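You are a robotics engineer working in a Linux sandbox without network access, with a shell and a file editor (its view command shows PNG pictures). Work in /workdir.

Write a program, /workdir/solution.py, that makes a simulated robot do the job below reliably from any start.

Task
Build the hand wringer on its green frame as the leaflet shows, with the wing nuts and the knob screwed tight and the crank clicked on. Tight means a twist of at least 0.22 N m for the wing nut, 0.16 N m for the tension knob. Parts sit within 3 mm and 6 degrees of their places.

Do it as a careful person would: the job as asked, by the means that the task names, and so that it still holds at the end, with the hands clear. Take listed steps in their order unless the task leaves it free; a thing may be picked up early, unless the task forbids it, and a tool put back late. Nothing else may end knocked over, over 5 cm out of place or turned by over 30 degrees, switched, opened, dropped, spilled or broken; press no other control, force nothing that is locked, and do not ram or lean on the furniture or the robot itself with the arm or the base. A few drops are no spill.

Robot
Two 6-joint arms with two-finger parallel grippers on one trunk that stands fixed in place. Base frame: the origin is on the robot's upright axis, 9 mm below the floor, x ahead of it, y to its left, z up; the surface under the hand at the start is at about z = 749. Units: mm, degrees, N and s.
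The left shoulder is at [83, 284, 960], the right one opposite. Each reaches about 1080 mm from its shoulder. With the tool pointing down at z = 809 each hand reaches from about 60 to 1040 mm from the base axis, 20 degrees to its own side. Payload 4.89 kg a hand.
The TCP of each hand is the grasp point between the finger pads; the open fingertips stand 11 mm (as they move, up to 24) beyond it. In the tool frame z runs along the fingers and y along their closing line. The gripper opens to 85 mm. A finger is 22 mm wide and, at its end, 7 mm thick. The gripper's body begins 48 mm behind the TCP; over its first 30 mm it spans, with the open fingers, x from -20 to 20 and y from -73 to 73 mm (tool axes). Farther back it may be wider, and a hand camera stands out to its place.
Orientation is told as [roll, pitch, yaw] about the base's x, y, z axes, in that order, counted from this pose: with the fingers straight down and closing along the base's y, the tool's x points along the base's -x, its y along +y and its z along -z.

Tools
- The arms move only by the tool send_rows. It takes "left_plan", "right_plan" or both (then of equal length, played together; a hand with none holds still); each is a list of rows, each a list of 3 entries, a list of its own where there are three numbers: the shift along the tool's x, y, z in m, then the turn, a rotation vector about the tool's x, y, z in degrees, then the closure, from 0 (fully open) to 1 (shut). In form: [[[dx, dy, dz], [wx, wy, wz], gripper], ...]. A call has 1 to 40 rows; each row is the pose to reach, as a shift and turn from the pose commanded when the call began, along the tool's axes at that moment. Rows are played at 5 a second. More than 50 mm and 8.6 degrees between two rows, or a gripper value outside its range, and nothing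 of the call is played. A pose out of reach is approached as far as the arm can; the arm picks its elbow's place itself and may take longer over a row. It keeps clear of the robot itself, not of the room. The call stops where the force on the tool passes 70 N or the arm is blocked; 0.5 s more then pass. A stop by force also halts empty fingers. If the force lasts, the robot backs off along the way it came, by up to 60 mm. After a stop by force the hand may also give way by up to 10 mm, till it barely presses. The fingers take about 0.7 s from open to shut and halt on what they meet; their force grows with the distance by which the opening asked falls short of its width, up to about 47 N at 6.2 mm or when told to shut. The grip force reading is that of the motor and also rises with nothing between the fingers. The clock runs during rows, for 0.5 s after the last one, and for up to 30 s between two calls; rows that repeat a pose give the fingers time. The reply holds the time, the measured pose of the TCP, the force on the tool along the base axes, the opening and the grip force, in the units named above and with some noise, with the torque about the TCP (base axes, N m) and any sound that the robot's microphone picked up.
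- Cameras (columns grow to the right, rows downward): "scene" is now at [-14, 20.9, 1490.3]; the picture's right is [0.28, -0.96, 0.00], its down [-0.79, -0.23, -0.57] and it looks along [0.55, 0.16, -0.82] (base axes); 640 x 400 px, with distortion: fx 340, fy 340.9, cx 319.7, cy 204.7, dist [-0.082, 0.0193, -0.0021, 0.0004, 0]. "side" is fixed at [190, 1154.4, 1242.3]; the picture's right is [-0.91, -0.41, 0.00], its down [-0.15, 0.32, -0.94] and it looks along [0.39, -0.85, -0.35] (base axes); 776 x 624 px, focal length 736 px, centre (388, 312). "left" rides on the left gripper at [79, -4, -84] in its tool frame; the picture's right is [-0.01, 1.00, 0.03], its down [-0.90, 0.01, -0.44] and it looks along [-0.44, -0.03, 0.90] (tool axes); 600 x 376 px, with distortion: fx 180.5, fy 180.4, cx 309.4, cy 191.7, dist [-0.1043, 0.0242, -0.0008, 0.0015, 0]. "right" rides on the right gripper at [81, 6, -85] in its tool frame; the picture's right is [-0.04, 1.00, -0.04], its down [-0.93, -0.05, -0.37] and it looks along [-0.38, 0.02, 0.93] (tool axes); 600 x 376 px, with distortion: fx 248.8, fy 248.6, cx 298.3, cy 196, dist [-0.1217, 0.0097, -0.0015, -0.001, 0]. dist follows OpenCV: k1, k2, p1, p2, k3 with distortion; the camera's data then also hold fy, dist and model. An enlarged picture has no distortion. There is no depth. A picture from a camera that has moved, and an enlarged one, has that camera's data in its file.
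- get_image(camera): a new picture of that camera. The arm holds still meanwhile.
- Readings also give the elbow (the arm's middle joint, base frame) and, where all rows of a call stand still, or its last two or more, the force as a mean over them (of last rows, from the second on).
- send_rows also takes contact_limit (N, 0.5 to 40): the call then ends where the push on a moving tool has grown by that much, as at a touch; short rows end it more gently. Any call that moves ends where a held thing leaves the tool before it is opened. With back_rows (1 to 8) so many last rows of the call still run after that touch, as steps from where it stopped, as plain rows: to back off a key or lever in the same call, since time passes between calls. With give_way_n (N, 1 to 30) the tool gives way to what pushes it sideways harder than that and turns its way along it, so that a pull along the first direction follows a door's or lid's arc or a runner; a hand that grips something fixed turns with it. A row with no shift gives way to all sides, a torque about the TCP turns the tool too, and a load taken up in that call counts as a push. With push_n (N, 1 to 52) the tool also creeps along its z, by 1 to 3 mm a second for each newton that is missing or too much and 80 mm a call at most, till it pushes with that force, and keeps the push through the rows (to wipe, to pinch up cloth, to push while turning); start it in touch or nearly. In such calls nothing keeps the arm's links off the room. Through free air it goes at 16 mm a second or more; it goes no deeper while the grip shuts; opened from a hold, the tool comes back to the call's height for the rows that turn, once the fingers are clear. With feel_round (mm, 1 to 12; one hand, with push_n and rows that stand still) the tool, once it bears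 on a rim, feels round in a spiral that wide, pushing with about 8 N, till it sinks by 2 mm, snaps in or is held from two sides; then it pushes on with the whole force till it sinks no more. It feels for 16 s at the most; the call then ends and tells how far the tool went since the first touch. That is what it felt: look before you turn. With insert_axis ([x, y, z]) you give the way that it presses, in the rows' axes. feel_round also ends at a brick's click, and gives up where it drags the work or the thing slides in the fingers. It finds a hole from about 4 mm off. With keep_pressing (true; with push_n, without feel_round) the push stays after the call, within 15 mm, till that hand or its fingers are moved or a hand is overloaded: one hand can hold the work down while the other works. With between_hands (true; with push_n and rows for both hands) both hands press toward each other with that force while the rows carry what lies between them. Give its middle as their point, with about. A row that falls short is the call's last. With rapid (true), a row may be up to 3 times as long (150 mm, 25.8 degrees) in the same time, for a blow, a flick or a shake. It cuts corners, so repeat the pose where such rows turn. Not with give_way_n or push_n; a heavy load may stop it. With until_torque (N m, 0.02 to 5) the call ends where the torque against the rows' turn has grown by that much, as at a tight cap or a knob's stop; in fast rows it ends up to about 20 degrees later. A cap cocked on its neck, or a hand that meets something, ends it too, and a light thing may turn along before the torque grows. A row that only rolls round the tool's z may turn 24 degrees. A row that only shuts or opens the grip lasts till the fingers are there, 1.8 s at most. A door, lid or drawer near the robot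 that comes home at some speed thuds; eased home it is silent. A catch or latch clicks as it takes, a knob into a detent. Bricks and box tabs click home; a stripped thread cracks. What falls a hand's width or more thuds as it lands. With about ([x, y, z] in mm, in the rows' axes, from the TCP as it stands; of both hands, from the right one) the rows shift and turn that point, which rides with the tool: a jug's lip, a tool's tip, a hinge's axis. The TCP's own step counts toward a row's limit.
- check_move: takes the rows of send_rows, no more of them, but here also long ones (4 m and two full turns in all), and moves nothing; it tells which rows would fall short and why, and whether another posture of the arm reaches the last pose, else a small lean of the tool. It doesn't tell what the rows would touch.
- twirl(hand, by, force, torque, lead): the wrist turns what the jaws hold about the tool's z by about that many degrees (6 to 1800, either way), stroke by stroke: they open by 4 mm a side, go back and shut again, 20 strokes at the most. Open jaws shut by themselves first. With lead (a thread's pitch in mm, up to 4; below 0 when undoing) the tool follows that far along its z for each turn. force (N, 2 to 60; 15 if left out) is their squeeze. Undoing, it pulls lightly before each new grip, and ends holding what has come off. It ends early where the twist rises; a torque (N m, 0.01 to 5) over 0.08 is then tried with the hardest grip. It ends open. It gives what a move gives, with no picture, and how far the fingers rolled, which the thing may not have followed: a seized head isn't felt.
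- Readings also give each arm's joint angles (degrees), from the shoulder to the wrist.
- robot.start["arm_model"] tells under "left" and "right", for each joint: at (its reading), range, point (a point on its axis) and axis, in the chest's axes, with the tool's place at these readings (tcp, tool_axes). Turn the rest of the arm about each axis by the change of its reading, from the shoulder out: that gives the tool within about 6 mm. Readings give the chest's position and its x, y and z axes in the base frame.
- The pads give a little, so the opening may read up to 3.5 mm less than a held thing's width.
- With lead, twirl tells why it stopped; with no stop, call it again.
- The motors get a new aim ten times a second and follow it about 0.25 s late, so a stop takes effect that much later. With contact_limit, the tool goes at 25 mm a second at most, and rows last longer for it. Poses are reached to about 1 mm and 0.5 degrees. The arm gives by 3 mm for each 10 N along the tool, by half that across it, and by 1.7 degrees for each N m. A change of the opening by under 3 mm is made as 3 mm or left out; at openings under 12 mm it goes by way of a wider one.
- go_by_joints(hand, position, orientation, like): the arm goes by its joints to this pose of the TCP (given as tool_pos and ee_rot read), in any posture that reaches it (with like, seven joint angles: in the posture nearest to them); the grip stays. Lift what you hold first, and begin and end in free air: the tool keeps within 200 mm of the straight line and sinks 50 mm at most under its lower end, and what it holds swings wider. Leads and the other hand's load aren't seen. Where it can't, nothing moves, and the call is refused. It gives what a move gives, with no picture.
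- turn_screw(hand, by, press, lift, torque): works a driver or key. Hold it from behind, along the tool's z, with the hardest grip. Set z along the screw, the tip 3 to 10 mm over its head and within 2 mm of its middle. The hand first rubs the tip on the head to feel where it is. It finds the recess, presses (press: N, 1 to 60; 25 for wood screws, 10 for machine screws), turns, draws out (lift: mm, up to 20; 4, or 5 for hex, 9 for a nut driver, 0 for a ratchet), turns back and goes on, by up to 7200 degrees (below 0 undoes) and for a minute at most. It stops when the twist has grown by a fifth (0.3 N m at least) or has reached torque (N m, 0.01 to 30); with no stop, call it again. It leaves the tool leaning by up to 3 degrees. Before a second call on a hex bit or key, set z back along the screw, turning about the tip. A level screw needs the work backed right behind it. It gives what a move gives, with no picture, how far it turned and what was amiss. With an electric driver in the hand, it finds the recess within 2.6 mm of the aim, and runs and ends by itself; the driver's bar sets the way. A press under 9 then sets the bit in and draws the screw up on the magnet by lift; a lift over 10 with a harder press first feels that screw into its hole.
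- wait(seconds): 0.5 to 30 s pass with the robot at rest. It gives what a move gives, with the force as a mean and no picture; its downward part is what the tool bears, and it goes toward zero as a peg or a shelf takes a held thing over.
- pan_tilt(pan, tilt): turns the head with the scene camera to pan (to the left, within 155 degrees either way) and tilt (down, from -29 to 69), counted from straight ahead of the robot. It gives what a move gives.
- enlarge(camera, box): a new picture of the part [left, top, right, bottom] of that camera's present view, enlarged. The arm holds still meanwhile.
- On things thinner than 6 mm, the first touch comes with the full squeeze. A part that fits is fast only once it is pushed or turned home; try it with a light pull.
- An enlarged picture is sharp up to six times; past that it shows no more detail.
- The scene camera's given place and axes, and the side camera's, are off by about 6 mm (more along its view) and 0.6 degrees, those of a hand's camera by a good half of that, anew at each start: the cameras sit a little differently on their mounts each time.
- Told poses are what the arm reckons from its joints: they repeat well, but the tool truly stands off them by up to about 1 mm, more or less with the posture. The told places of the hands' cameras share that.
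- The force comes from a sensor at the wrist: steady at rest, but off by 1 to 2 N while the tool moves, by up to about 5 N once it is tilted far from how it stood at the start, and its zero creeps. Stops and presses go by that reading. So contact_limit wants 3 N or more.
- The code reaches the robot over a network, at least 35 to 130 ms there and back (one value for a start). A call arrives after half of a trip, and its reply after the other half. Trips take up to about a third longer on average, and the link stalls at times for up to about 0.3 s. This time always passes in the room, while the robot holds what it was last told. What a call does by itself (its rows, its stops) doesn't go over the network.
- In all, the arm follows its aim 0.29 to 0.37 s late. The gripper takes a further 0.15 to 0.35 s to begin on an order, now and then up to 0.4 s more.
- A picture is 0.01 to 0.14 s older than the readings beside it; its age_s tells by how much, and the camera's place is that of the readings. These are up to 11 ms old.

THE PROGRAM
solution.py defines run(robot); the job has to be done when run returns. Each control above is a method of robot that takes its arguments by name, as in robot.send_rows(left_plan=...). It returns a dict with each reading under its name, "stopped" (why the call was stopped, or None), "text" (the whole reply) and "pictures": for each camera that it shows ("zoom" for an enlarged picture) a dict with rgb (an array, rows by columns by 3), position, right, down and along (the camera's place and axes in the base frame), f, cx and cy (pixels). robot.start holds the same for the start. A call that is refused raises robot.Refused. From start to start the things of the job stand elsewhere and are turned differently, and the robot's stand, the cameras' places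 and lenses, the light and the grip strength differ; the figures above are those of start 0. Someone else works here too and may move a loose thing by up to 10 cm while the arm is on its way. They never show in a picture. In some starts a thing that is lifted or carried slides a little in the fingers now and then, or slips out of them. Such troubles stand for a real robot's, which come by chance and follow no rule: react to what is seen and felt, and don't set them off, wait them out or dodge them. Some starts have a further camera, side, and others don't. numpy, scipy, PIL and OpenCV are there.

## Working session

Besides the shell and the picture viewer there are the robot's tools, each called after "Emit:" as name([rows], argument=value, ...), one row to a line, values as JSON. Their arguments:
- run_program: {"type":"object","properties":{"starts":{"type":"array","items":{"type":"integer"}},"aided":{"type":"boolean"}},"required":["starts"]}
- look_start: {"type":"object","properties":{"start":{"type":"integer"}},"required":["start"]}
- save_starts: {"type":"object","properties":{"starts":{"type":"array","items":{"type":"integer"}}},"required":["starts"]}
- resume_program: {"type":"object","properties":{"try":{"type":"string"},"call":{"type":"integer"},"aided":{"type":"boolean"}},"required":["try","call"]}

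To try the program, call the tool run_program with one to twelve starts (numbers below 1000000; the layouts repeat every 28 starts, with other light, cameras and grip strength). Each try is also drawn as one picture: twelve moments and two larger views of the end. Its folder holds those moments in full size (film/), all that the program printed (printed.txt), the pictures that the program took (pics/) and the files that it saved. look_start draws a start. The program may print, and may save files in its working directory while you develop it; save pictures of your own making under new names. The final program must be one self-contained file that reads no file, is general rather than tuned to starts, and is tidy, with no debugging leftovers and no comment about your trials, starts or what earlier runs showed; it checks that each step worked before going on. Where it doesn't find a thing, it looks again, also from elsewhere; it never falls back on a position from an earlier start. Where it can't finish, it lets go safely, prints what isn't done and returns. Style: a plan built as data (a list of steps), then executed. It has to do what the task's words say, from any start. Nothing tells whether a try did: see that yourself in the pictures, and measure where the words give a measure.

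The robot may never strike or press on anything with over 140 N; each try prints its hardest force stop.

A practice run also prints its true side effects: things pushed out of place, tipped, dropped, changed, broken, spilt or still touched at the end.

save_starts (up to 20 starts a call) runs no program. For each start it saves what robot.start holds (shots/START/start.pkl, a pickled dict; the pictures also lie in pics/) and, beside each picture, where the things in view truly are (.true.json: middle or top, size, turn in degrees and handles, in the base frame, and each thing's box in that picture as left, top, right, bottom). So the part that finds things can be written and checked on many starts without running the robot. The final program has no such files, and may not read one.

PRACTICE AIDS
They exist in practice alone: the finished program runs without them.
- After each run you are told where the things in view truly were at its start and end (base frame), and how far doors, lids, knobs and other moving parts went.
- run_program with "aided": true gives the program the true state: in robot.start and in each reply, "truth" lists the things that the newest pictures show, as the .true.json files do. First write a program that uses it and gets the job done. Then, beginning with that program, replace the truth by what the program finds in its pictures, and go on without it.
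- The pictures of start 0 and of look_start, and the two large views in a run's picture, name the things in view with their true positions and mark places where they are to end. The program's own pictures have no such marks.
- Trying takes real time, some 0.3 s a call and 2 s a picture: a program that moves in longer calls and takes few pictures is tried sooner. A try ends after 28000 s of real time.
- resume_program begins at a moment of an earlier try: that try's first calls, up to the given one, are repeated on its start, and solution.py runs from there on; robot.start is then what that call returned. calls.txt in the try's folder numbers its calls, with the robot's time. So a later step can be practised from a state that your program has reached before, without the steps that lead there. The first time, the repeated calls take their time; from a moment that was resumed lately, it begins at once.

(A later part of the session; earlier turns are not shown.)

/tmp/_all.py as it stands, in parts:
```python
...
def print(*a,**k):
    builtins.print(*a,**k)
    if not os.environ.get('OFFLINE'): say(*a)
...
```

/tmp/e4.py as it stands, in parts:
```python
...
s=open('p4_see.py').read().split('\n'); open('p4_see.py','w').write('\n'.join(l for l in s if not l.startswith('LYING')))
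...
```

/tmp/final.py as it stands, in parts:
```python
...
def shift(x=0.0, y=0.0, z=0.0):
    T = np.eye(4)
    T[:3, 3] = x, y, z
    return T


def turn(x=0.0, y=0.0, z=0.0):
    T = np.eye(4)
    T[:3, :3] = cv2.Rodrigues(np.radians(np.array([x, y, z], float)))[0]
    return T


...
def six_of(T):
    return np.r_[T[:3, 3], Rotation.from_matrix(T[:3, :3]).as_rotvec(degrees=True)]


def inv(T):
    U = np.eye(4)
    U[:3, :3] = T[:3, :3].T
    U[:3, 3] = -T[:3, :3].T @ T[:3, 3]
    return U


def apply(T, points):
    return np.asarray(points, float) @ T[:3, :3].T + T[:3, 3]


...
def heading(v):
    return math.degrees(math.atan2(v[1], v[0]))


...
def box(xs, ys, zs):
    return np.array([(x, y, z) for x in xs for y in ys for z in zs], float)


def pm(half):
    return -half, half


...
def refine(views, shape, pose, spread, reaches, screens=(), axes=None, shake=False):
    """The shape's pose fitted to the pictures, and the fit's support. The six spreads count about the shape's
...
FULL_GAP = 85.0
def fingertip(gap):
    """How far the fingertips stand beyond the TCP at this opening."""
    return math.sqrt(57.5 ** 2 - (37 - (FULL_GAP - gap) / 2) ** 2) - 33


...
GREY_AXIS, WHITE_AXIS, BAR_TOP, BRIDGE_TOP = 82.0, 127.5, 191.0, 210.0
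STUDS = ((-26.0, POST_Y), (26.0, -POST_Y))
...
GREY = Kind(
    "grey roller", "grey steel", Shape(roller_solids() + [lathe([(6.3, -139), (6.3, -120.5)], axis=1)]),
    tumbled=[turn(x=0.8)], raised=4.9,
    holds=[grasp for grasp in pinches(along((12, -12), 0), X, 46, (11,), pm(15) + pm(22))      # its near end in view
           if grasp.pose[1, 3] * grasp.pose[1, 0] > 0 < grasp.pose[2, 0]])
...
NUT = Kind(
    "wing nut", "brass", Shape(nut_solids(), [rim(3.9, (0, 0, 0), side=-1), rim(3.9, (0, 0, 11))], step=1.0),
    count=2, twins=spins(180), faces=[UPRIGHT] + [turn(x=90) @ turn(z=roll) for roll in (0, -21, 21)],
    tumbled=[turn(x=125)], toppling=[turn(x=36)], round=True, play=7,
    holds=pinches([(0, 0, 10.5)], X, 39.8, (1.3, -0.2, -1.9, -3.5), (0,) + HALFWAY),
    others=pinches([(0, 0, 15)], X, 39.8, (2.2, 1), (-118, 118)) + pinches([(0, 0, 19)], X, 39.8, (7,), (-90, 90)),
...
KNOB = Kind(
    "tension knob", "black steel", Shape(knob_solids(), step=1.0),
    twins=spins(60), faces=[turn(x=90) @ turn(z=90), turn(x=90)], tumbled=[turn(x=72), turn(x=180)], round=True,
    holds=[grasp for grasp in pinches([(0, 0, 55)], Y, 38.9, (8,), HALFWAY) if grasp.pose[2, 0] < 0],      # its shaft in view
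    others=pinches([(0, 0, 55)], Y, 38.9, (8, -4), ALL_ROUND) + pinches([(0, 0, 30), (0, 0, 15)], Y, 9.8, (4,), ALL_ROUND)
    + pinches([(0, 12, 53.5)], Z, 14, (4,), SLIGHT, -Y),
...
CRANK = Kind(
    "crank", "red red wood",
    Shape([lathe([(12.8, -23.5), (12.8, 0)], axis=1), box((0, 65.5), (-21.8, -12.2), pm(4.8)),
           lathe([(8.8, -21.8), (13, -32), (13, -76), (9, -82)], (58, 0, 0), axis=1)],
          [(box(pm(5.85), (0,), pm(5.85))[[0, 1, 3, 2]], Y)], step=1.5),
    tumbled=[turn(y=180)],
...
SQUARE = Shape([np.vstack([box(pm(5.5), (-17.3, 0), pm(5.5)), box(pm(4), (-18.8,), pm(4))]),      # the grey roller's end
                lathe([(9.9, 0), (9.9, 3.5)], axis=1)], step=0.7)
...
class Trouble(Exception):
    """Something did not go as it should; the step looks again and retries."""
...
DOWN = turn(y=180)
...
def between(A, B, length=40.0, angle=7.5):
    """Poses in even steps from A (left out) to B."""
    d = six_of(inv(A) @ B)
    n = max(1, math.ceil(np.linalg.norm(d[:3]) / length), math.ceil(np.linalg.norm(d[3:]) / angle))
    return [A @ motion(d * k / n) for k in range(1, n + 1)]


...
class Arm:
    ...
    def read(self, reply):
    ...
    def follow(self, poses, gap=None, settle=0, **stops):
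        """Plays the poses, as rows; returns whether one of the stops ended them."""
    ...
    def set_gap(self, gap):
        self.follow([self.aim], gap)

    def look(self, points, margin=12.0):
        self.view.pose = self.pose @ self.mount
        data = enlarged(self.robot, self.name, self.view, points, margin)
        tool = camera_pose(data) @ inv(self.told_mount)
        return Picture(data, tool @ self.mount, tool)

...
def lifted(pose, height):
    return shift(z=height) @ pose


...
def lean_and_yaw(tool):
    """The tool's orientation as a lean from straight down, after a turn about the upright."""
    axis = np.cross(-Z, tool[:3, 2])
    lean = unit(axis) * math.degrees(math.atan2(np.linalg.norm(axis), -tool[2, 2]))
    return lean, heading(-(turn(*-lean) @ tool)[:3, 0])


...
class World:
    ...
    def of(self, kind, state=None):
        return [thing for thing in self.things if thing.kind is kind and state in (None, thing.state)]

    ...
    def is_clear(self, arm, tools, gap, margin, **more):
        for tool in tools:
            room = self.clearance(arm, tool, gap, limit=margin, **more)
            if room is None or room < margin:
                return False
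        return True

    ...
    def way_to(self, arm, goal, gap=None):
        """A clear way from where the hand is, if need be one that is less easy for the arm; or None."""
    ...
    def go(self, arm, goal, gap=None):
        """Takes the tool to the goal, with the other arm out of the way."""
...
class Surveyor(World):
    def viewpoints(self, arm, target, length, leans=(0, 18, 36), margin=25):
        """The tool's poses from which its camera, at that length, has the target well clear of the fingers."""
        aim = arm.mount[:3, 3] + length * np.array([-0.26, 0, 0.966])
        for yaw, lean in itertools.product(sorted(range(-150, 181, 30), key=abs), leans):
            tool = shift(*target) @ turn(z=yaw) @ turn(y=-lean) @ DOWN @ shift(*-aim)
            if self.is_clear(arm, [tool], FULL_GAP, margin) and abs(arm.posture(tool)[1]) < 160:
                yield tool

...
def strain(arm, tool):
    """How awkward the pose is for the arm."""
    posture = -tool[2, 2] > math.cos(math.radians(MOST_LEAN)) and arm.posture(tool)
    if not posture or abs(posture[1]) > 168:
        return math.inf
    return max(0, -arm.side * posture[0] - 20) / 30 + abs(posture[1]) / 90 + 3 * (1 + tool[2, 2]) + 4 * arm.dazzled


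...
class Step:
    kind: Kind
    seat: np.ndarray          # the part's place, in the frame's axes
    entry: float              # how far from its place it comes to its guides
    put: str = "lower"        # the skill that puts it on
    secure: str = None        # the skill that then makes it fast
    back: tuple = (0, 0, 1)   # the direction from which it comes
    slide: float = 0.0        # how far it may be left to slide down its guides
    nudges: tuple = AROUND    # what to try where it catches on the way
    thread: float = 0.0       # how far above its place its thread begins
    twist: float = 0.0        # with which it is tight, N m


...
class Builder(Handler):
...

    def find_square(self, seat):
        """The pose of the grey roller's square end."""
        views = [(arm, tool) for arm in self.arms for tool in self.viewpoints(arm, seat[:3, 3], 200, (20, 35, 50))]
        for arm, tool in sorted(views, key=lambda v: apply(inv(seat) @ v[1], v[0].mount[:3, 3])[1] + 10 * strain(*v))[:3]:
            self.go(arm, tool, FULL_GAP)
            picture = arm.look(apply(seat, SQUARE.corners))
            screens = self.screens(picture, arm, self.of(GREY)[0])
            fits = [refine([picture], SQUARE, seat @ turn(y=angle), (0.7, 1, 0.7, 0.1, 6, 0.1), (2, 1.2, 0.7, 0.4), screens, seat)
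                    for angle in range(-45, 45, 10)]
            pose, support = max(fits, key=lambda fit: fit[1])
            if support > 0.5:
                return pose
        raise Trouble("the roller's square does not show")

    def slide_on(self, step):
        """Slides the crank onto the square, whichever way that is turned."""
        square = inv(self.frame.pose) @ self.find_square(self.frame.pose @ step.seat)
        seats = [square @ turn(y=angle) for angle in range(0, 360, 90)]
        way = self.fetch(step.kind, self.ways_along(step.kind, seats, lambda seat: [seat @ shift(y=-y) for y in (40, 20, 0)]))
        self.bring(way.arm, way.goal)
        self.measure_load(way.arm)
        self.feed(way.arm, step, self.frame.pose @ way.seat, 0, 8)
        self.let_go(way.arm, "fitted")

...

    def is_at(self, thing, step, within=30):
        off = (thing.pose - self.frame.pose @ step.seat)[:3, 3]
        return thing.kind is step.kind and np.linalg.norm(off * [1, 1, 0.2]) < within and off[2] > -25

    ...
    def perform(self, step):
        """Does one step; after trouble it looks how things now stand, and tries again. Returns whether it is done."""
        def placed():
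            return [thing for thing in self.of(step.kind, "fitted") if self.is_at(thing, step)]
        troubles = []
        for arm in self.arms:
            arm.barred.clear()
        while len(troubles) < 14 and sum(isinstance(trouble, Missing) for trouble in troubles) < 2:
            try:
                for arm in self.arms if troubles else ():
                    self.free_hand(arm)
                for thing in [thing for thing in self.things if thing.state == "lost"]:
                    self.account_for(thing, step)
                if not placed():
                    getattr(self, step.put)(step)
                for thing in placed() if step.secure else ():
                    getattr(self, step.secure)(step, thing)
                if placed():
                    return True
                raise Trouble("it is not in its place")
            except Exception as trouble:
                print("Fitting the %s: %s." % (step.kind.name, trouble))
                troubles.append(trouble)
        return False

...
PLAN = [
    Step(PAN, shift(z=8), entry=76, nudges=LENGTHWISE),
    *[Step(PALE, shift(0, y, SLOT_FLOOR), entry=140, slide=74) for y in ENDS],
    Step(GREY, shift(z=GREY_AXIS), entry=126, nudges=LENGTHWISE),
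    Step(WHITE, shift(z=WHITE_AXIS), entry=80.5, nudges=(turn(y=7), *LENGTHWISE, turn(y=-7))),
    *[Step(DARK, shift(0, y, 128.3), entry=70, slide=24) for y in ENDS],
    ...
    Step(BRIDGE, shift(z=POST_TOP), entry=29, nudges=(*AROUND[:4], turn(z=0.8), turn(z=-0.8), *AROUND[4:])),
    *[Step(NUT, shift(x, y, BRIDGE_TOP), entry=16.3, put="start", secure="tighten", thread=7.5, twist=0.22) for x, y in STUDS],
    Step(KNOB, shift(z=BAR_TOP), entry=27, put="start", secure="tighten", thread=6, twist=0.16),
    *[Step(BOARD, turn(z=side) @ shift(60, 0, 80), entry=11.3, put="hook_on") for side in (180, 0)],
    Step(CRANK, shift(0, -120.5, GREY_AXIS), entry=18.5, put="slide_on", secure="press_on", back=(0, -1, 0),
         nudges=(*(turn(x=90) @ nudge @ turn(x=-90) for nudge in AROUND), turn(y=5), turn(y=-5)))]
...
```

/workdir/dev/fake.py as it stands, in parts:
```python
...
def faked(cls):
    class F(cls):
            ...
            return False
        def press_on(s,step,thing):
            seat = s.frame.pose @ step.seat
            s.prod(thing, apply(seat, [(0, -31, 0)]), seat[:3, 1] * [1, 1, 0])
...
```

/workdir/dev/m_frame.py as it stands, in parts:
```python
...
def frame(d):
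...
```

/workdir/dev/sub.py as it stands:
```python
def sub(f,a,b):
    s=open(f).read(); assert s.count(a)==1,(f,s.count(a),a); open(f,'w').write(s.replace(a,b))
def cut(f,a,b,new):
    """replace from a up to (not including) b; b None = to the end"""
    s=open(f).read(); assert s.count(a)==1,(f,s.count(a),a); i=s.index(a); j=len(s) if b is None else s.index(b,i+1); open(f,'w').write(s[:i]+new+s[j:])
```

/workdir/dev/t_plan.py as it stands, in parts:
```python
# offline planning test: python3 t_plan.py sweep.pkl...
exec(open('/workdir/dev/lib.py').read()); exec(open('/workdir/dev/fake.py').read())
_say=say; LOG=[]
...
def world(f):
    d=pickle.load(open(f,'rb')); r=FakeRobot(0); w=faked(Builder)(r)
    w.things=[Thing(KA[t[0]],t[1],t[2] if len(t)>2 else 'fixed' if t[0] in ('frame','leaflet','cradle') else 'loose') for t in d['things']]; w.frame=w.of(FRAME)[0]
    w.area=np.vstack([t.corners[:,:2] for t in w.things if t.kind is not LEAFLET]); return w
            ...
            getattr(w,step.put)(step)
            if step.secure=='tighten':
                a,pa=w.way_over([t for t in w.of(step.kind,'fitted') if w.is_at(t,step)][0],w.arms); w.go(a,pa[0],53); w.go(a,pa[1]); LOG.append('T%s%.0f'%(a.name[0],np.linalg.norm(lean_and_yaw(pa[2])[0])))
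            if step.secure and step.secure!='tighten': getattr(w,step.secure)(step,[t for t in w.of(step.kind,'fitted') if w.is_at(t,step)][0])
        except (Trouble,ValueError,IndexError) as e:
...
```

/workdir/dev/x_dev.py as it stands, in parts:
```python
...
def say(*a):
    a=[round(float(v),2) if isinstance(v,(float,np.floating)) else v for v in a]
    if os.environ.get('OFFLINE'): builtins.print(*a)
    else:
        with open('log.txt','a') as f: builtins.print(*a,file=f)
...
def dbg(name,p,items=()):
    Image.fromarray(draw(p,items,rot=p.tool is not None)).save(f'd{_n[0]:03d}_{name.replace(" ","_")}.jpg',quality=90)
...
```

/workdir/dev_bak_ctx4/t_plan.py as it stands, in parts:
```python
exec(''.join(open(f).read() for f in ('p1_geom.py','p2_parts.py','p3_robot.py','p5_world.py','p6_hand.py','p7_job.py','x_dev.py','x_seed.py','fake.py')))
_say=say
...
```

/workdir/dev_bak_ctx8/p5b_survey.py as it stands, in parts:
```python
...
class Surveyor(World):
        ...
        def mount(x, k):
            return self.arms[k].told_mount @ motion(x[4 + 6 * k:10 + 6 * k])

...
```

View /tmp/leaf.png

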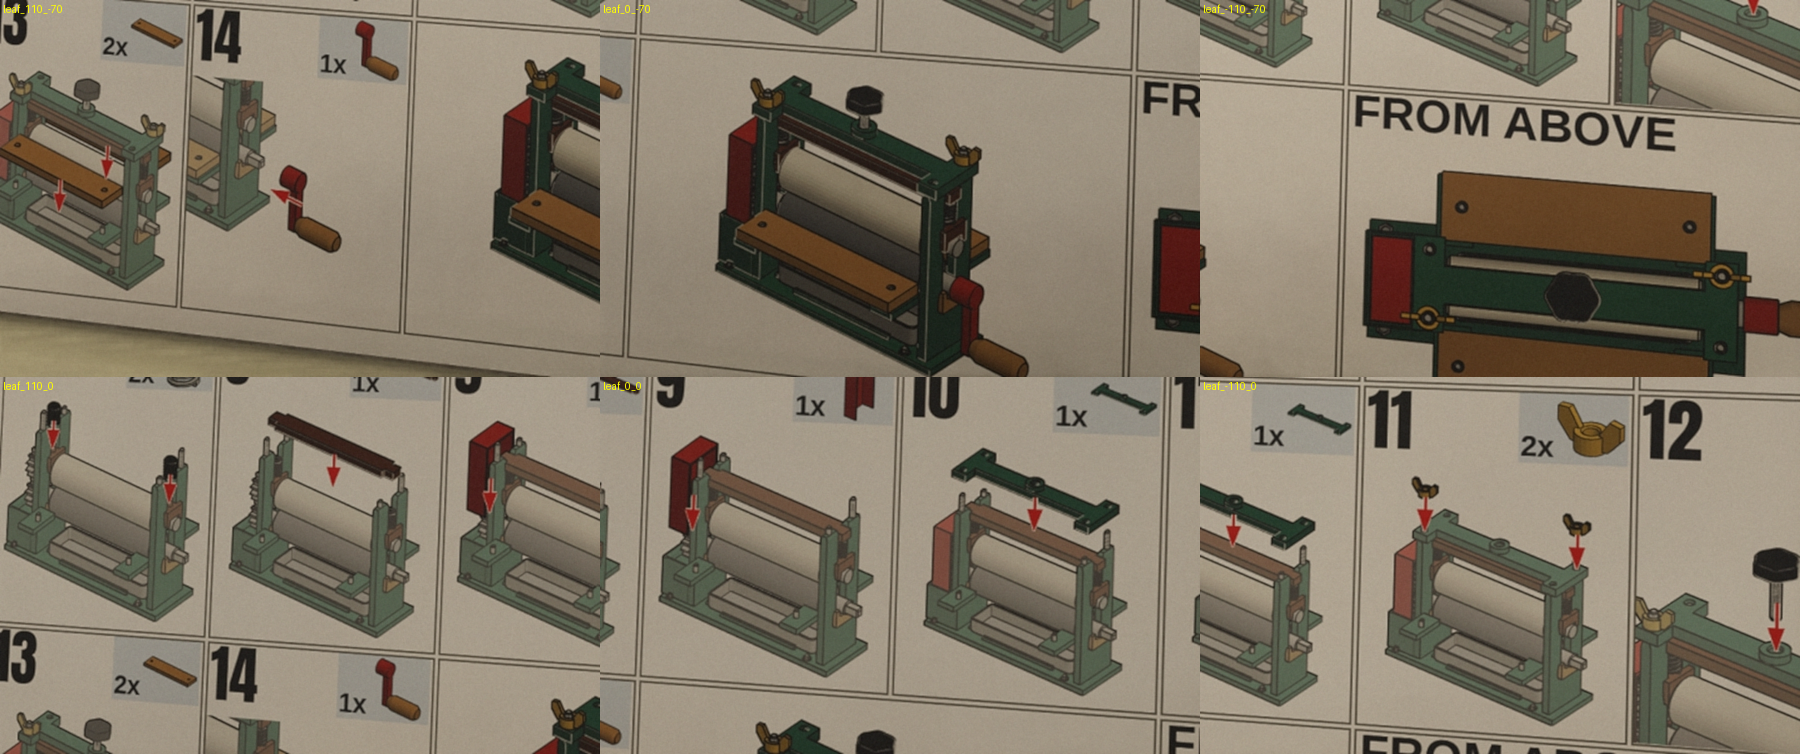

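```bash
cd /workdir && grep -l -i crank shots/*/pics/*.true.json 2>/dev/null | wc -l; ls shots/*/pics/*.true.json | wc -l; f=$(grep -l -i crank shots/*/pics/*.true.json | head -1); echo $f; python3 - <<'E'
import json,glob,collections
c=collections.Counter(); ex={}
for f in glob.glob('/workdir/shots/*/pics/*.true.json'):
    d=json.load(open(f)); L=d if isinstance(d,list) else next(v for v in d.values() if isinstance(v,list))
    for t in L:
        n=t.get('name'); c[n]+=1; ex.setdefault(n,t)
print(c)
for n,t in ex.items():
    if any(k in n for k in('crank','knob','grey','nut')): print(t)
E
```

```text
0
352

Counter({'dark bearing block': 704, 'feed board': 704, 'wing nut': 704, 'pale bearing block': 700, 'coil spring': 700, 'drip pan': 352, 'grey roller': 352, 'white roller': 352, 'pressure bar': 352, 'top bridge': 352, 'gear guard': 352, 'tension knob': 8})
{'name': 'grey roller', 'centre': [679.0, 473.0, 768.0], 'size': [46.0, 46.0, 273.0], 'yaw': 75.0, 'tilt': 90, 'foot_top_z': [743.0, 793.0], 'box': [111, 363, 202, 495]}
{'name': 'wing nut', 'centre': [485.0, 536.0, 746.0], 'size': [40.0, 18.0, 22.0], 'yaw': 6.0, 'tilt': 90, 'foot_top_z': [737.0, 755.0], 'box': [178, 515, 212, 542]}
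{'name': 'tension knob', 'centre': [727.0, -273.0, 763.0], 'size': [39.0, 39.0, 61.0], 'yaw': 5.0, 'tilt': 90, 'foot_top_z': [743.0, 782.0], 'box': [568, 494, 611, 532]}
```

```bash
cd /workdir/dev && grep -n "^def fingertip" -A32 p2_parts.py; grep -n "^def refine" -A24 p1_geom.py p4_see.py | head -70; grep -n "^def distance" -A18 p1_geom.py; grep -n "^def promise" -A12 p*.py; grep -n "^def evidence" -A10 p*.py; ls ../runs/048_start28*/*pressed*
```

```text
9:def fingertip(gap):
10-    """How far the fingertips stand beyond the TCP at this opening."""
11-    return math.sqrt(57.5 ** 2 - (37 - (FULL_GAP - gap) / 2) ** 2) - 33
12-
13-
14-def slab(half, outline):
15-    return np.array([(x, y, z) for y, z in outline for x in pm(half)], float)
16-
17-
18-@functools.lru_cache(None)
19-def gripper(gap, whole=True):
20-    """The gripper in the tool's axes, at an opening of whole millimetres; if whole, with its wrist and camera."""
21-    y, t = gap / 2, fingertip(gap)
22-    swing = math.asin(37 / 57.5) - math.asin((37 - (FULL_GAP - gap) / 2) / 57.5)
23-    ky = 30.6 + 31.5 * math.cos(swing) + 3.75 * math.sin(swing)
24-    kz = -83.5 + 31.5 * math.sin(swing) - 3.75 * math.cos(swing)
25-    finger = [box(pm(11), (y, y + 7), (t - 37.5, t)),
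26-              slab(7.5, [(y + 7, t - 4), (y + 12.5, t - 6), (y + 13, t - 38), (y + 7, t - 38)]),
27-              slab(13.5, [(y + 7, t - 42), (y + 28, t - 44), (y + 31, t - 49), (ky + 6, kz), (ky, kz - 6), (ky - 6, kz)]),
28-              slab(19.5, [(y + 2, t - 43), (y + 8, t - 38), (y + 14, t - 44), (19, -82), (8, -77)]),
29-              slab(7, [(25, -90), (ky, kz - 6), (ky, kz + 6), (25, -78)])]
30-    body = [np.vstack([box(pm(17), pm(24), (-60,)), lathe([(39, -100), (39, -145)], sides=12)]),
31-            box(pm(17), pm(20), (-60, -50.5)),
32-            lathe([(41, -145), (41, -200)], sides=12), box((-55, -30), pm(25), (-130, -85)),
33-            apply(shift(86, 0, -94) @ turn(y=-25), box(pm(19), pm(21), pm(17))), box((35, 80), pm(8), (-130, -98))]
34-    return Shape(mirrored(finger, 1) + (body if whole else body[:2]), step=5.0)
35-
36-
37-PADS = Shape(mirrored([box((9.4, 9.5), (45.3, 50.7), (-25, 10.1))], 1),      # the open pads' grey sides and far edges
38-             [(box(pm(9.5), (side * 42.4,), (-25, 10.1))[[0, 1, 3, 1]], -side * Y) for side in (1, -1)], step=1.5)
39-
40-
41-@dataclass(eq=False)
p1_geom.py:366:def refine(views, shape, pose, spread, reaches, screens=(), axes=None, shake=False):
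p1_geom.py-367-    """The shape's pose fitted to the pictures, and the fit's support. The six spreads count about the shape's
p1_geom.py-368-    middle, along the given axes (those of the base if none are given)."""
p1_geom.py-369-    pivot = shift(*apply(pose, shape.centre))
p1_geom.py-370-    if axes is not None:
p1_geom.py-371-        pivot[:3, :3] = axes[:3, :3]
p1_geom.py-372-    rest = inv(pivot) @ pose
p1_geom.py-373-
p1_geom.py-374-    def place(x, picture):
p1_geom.py-375-        return inv(picture.pose) @ pivot @ motion(x) @ rest
p1_geom.py-376-    fit = fit_edges(views, shape, place, spread, reaches, screens)
p1_geom.py-377-    if shake:
p1_geom.py-378-        fit = shaken(fit, views, shape, place, spread, screens)
p1_geom.py-379-    return pivot @ motion(fit.x) @ rest, fit.support
--
p4_see.py:165:def refine_lying(pictures, kind, pose, reaches, screens, shake=False):
p4_see.py-166-    """Fits a thing that lies on the table; a round one on its side may also have rolled."""
p4_see.py-167-    spin = 0.05 if kind is SPRING else 8
p4_see.py-168-    if kind.round and abs(pose[2, 2]) < 0.7:
p4_see.py-169-        spread, axes = (5, 5, 0.6, spin, 0.05, 8), turn(z=heading(pose[:3, 2]))
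p4_see.py-170-    else:
p4_see.py-171-        spread, axes = (5, 5, 0.3, 0.05, 0.05, spin), upright(pose)
p4_see.py-172-    return refine(pictures, kind.shape, pose, spread, reaches, screens, axes, shake)
p4_see.py-173-
p4_see.py-174-
p4_see.py-175-def rate(views, kind, pose):
p4_see.py-176-    """How well the views bear out that the thing is there."""
p4_see.py-177-    scores, shares = np.array([view.match(kind, [pose], 2.0)[0][::2] for view in views]).T
p4_see.py-178-    weights = np.array([view.quality(apply(pose, kind.shape.centre)) for view in views]) * shares
p4_see.py-179-    return min(1, shares.sum() / 0.8) * (scores @ weights) / (shares @ weights + 1e-6)
p4_see.py-180-
p4_see.py-181-
p4_see.py-182-def overlap(shape, pose, other, other_pose):
p4_see.py-183-    middle = apply(inv(other_pose) @ pose, [shape.solids[0].mean(0)])
p4_see.py-184-    return other.depth(middle)[0] > -2 or distance(shape, pose, other, other_pose, 1) < -3
p4_see.py-185-
p4_see.py-186-
p4_see.py-187-def sightings(views, kind, faces, screens, most):
p4_see.py-188-    """Poses, with their scores, in which the views may show a thing of this kind."""
p4_see.py-189-    blots = [(strength * view.quality(spot) ** 0.5, spot, view) for view in views for strength, spot in view.blots(kind, most)]
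176:def distance(shape, pose, other, other_pose, limit):
177-    """About how far two shapes are apart, up to the limit; negative where they overlap."""
178-    T = inv(other_pose) @ pose
179-    if np.linalg.norm(apply(T, shape.centre) - other.centre) < shape.radius + other.radius + limit:
180-        for a, b, U in ((shape, other, T), (other, shape, inv(T))):
181-            points = apply(U, a.skin)
182-            points = points[((points > b.low - limit) & (points < b.high + limit)).all(1)]
183-            if len(points):
184-                limit = min(limit, -b.depth(points).max())
185-    return limit
186-
187-
188-# ---------------------------------------------------------------- pictures
189-
190-class Picture:
191-    """A picture with its camera. A hand's picture keeps the tool's pose, so the camera's mount can be corrected."""
192-
193-    def __init__(self, data, pose=None, tool=None):
194-        self.rgb = data["rgb"]
p1_geom.py:294:def promise(picture, shape, in_camera, screens):
p1_geom.py-295-    """A quick measure of how well the picture's edges agree with this pose."""
p1_geom.py-296-    match = edge_matches(picture, shape, in_camera, 1.2, screens, 200)
p1_geom.py-297-    return match[4].max(1).mean() if match else 0
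p1_geom.py-298-
p1_geom.py-299-
p1_geom.py-300-def evidence(picture, shape, pose, screens):
p1_geom.py-301-    """The length (mm) of the picture's edges that the shape accounts for, less that of its edges which are not there."""
p1_geom.py-302-    index, uv, normal, _ = shown_edges(picture, shape, inv(picture.pose) @ pose, screens, None)
p1_geom.py-303-    if len(index) < 5:
p1_geom.py-304-        return 0
p1_geom.py-305-    scale = picture.scale(apply(pose, shape.centre))
p1_geom.py-306-    offset, strength = edge_offsets(picture, uv, normal, max(0.7 * scale, 1), 1)
p1_geom.py:300:def evidence(picture, shape, pose, screens):
p1_geom.py-301-    """The length (mm) of the picture's edges that the shape accounts for, less that of its edges which are not there."""
p1_geom.py-302-    index, uv, normal, _ = shown_edges(picture, shape, inv(picture.pose) @ pose, screens, None)
p1_geom.py-303-    if len(index) < 5:
p1_geom.py-304-        return 0
p1_geom.py-305-    scale = picture.scale(apply(pose, shape.centre))
p1_geom.py-306-    offset, strength = edge_offsets(picture, uv, normal, max(0.7 * scale, 1), 1)
p1_geom.py-307-    held = np.clip((strength[:, 0] - 1) / 3, 0, 1)
p1_geom.py-308-    uv = uv + normal * offset * (held[:, None] > 0)
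p1_geom.py-309-    gaps = uv[:, None] - uv
p1_geom.py-310-    same = (np.linalg.norm(gaps, axis=2) < 5 * scale) & (np.abs((gaps * normal).sum(2)) < 1.5)
../runs/048_start280/d542_pressed.jpg
../runs/048_start281/d549_pressed.jpg
../runs/048_start282/d548_pressed.jpg
../runs/048_start283/d595_pressed.jpg
```

```bash
cd /workdir/dev && PYTHONPATH=. python3 - <<'E'
from sub import *
f='p7_job.py'
sub(f,'''    secure: str = None        # the skill that then makes it fast''','''    secure: tuple = ()        # the skills that then make it fast''')
cut(f,'    def find_square(self','    def slide_on(self','''    def find_turn(self, thing, shape, seat, angles):
        """The pose of a shape of the thing that is turned by about one of these angles round the grey roller's axis."""
        poses = [seat @ turn(y=angle) for angle in angles]
        views = [(arm, tool) for arm in self.arms
                 for tool in self.viewpoints(arm, apply(seat, shape.centre * Y), 185 + shape.radius, (20, 35, 50))]
        for arm, tool in sorted(views, key=lambda v: apply(inv(seat) @ v[1], v[0].mount[:3, 3])[1] + 10 * strain(*v))[:3]:
            self.go(arm, tool, FULL_GAP)
            picture = arm.look(np.vstack([apply(pose, shape.corners) for pose in poses]))
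            screens = self.screens(picture, arm, thing)
            pose, support = max((refine([picture], shape, pose, (0.7, 1, 0.7, 0.1, 6, 0.1), (2, 1.2, 0.7, 0.4), screens, seat)
                                 for pose in poses), key=lambda fit: fit[1])
            say(" square", support, six_of(inv(seat) @ pose))
            dbg("square", picture, [(shape, pose)])
            if support > 0.5:
                return pose
        raise Trouble("it does not show how the %s is turned" % thing.kind.name)

''')
sub(f,'''        square = inv(self.frame.pose) @ self.find_square(self.frame.pose @ step.seat)
        seats = [square @ turn(y=angle) for angle in range(0, 360, 90)]
''','''        square = self.find_turn(self.of(GREY)[0], SQUARE, self.frame.pose @ step.seat, range(-45, 45, 10))
        seats = [inv(self.frame.pose) @ square @ turn(y=angle) for angle in range(0, 360, 90)]
''')
sub(f,'''    def is_at(self, thing, step, within=30):''','''    def way_round(self, thing, points, push):
        """Brings a hand over the first of the points; returns the arm, and the tool's poses that lead the foremost
        corner of its shut fingertips along them and then away."""
        choices = []
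        for out, lean, spin in itertools.product((15, 30, 45), (0, -15, 15, -30), (0, 180)):
            tool = turn(z=heading(self.frame.pose[:3, 0])) @ turn(y=lean) @ turn(x=out) @ turn(z=spin) @ DOWN
            corner = max(apply(tool, box(pm(11), pm(7), (fingertip(0),))), key=lambda point: point @ push)
            path = [shift(*point - corner) @ tool for point in points]
            away = [lifted(path[-5], height) for height in (0, 20, 40, 60, 80)]
            choices += [(strain(arm, path[0]) + strain(arm, path[-1]), arm, path, away) for arm in self.arms]
        for cost, arm, path, away in sorted(choices, key=lambda choice: choice[0]):
            if cost < math.inf and self.is_clear(arm, [lifted(path[0], 25)] + path + away, 0, 8, skip=[thing]):
                arm.set_gap(0)
                if self.way_to(arm, lifted(path[0], 25)):
                    self.go(arm, lifted(path[0], 25))
                    return arm, path, away
        raise Trouble("no hand gets at the " + thing.kind.name)

    def wind_down(self, step, thing):
        """Pushes the crank's handle round till its arm hangs down, as in the leaflet."""
        hanging = self.frame.pose @ step.seat @ turn(y=90)
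        for _ in range(5):
            thing.pose = self.find_turn(thing, CRANK.shape, hanging, range(0, 360, 4))
            angle = six_of(inv(hanging) @ thing.pose)[4]
            if abs(angle) < 3:
                return
            side = np.sign(angle)
            angles = np.linspace(angle + 15 * side, 0, int(abs(angle) / 4) + 6)
            arm, path, away = self.way_round(thing, [apply(hanging @ turn(y=a), (58, -55, -13 * side)) for a in angles],
                                             side * hanging[:3, 2] - Z)
            stuck = arm.follow(between(arm.aim, path[0], 5) + path[1:], settle=1, contact_limit=35)
            say(" wound", stuck, (arm.pose - path[-1])[:3, 3], arm.force, arm.reply.get("heard"), lean_and_yaw(path[0]))
            dbg("wound", arm.look(apply(hanging, box(pm(70), (-80, 0), pm(70)))))
            arm.follow(between(arm.aim, lifted(arm.aim, 80), 20) if stuck else away, settle=1)
        raise Trouble("the crank does not come to hang down")

    def is_at(self, thing, step, within=30):''')
sub(f,'''                for thing in placed() if step.secure else ():
                    getattr(self, step.secure)(step, thing)
''','''                for skill, thing in itertools.product(step.secure, placed()):
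                    getattr(self, skill)(step, thing)
''')
sub(f,'''    *[Step(NUT, shift(x, y, BRIDGE_TOP), entry=16.3, put="start", secure="tighten", thread=7.5, twist=0.22) for x, y in STUDS],
    Step(KNOB, shift(z=BAR_TOP), entry=27, put="start", secure="tighten", thread=6, twist=0.16),''',
'''    *[Step(NUT, shift(x, y, BRIDGE_TOP), entry=16.3, put="start", secure=("tighten",), thread=7.5, twist=0.22)
      for x, y in STUDS],
    Step(KNOB, shift(z=BAR_TOP), entry=27, put="start", secure=("tighten",), thread=6, twist=0.16),''')
sub(f,'''secure="press_on", back=(0, -1, 0),''','''secure=("press_on", "wind_down"), back=(0, -1, 0),''')
sub('t_plan.py',"if step.secure=='tighten':","if step.secure==('tighten',):")
sub('t_plan.py',"if step.secure and step.secure!='tighten': getattr(w,step.secure)(step,[t for t in w.of(step.kind,'fitted') if w.is_at(t,step)][0])",
"for sk in step.secure if step.kind is CRANK else (): getattr(w,sk)(step,[t for t in w.of(step.kind,'fitted') if w.is_at(t,step)][0])")
sub('fake.py',"        def press_on(s,step,thing):",'''        def find_turn(s,thing,shape,seat,angles):
            super().find_turn(thing,shape,seat,angles)
            if shape is SQUARE: return seat@turn(y=6)
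            s.wound=getattr(s,'wound',0)+1
            return seat@turn(y=(0,-84,5,0)[s.wound%4])
        def way_round(s,*a):
            r=super().way_round(*a); LOG.append('W%s%s'%(r[0].name[0],np.r_[lean_and_yaw(r[1][0])].round()[[0,1,3]])); return r
        def press_on(s,step,thing):''')
E
./build.sh $(cat PARTS) x_dev.py; python3 strip.py /tmp/final.py; cat > t_crank.py <<'E'
exec(open('/workdir/dev/t_plan.py').read().split("if __name__")[0])
for f in sys.argv[1:]:
    w=world(f); LOG.clear(); t0=time.process_time()
    for st in PLAN[:-1]:
        t=w.of(st.kind,'loose')
        if t: t[0].pose,t[0].state=w.frame.pose@st.seat,'fitted'
    st=PLAN[-1]
    try:
        w.slide_on(st)
        for sk in st.secure: getattr(w,sk)(st,w.of(CRANK)[0])
    except Trouble as e: LOG.append('FAIL %s'%e)
    _say(f.split('/')[-2],w.frame.pose[:2,3].round(),' '.join(LOG),round(time.process_time()-t0))
E
(python3 t_crank.py ../runs/03[89]_start*/state_cal.pkl > /tmp/a.txt 2>&1 &); python3 t_crank.py ../runs/0{37,48}_start*/state_cal.pkl; sleep 5; cat /tmp/a.txt
```

```text
unknown set()
unused set() set()
2422 lines; over 140: []
037_start230 [552. 225.] crank:r0 Wr[15.  1.  5.] Wr[15.  1.  5.] 3
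037_start231 [735. 120.] crank:r0 Wr[15. -1. -4.] Wr[15. -1. -4.] 2
037_start234 [707. 256.] crank:r0 Wl[16. 14. -6.] Wl[15. -1. -4.] 4
037_start235 [598. 227.] crank:r0 Wr[15.  1.  2.] Wr[15.  1.  2.] 3
037_start245 [699. 243.] crank:r0 Wl[16. 14. -6.] Wl[15. -1. -4.] 4
037_start247 [490. 204.] crank:r0 Wr[15. 15.  0.] Wr[15.  1.  2.] 3
037_start248 [515. 145.] crank:r0 Wr[15. -1. -2.] Wr[15. -1. -2.] 3
037_start249 [738. 228.] crank:r2 Wr[15.  2.  6.] Wr[15.  2.  6.] 2
048_start273 [699. 242.] crank:r0 Wl[16. 14. -6.] Wl[15. -1. -4.] 4
048_start278 [573. 226.] crank:r0 Wr[15.  0.  1.] Wr[15.  0.  1.] 3
048_start279 [599. 195.] crank:r0 Wr[15. -0. -1.] Wr[15. -0. -1.] 3
048_start280 [621. 218.] crank:r0 Wr[17. 13. -9.] Wl[15. -2. -7.] 3
048_start281 [747.  59.] crank:r0 Wr[15.  2.  7.] Wr[15.  2.  7.] 2
048_start282 [540. 215.] crank:l0 Wr[16. 14. -4.] Wr[15. -1. -2.] 4
048_start283 [582. 161.] crank:r0 Wr[15. -1. -4.] Wr[15. -1. -4.] 3
048_start301 [698. 242.] crank:r0 Wl[16. 14. -6.] Wl[15. -1. -4.] 4
038_start224 [621. 218.] crank:r0 Wr[17. 13. -9.] Wl[15. -2. -7.] 3
038_start225 [748.  58.] crank:r0 Wr[15.  2.  7.] Wr[15.  2.  7.] 3
038_start226 [540. 216.] crank:l0 Wr[16. 14. -4.] Wr[15. -1. -2.] 4
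038_start227 [582. 162.] crank:r0 Wr[15. -1. -4.] Wr[15. -1. -4.] 3
038_start228 [581. 170.] crank:r0 Wr[15. -0. -1.] Wr[15. -0. -1.] 3
038_start229 [574. 136.] crank:r0 Wr[15. -1. -5.] Wr[15. -1. -5.] 3
038_start232 [630.  98.] crank:r0 Wr[15. -1. -4.] Wr[15. -1. -4.] 3
038_start236 [666. 229.] crank:r0 Wr[15. -1. -4.] Wl[15. -1. -4.] 4
039_start237 [530. 328.] crank:r0 Wl[14. 16.  4.] Wl[ 17. -13.   8.] 3
039_start238 [781. 268.] crank:r2 Wr[15. -1. -4.] Wl[15. -1. -4.] 3
039_start239 [645. 124.] crank:r0 Wr[15. -1. -5.] Wr[15. -1. -5.] 3
039_start240 [503. 184.] crank:r0 Wr[15.  1.  5.] Wr[15.  1.  5.] 3
039_start241 [589. 120.] crank:r0 Wr[15. -1. -3.] Wr[15. -1. -3.] 3
039_start242 [563. 266.] crank:l0 Wl[15. 15. -1.] Wr[15.  0.  1.] 4
039_start243 [616. 248.] crank:r0 Wl[16. 13. -7.] Wl[15. -1. -5.] 3
039_start244 [783. 265.] crank:l0 Wr[30.  3.  5.] Wr[15.  1.  5.] 5
```

```bash
cd /workdir/dev; timeout 500 python3 t_plan.py ../runs/037_start231/state_cal.pkl
```

```text
037_start231 [] drip:l0 pale:l5@16 (Rr) (Rr) pale:r0@74 cpu10 grey:l1 white:l1 dark:l0@14 dark:l0@12 coil:l0 coil:l1 press:l0 gear:l0 top:r2 wing:l4 Tl0 (DRAWl35,5.6,32) (DRAWl21,3.1,8) (DRAWl21,3.1,12) wing:l7 Tl0 cpu21 tensi:r2 Tl0 feed:l0/22 feed:l2/22 crank:r0 Wr[15. -1. -4.] Wr[15. -1. -4.] | 63 2473
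```

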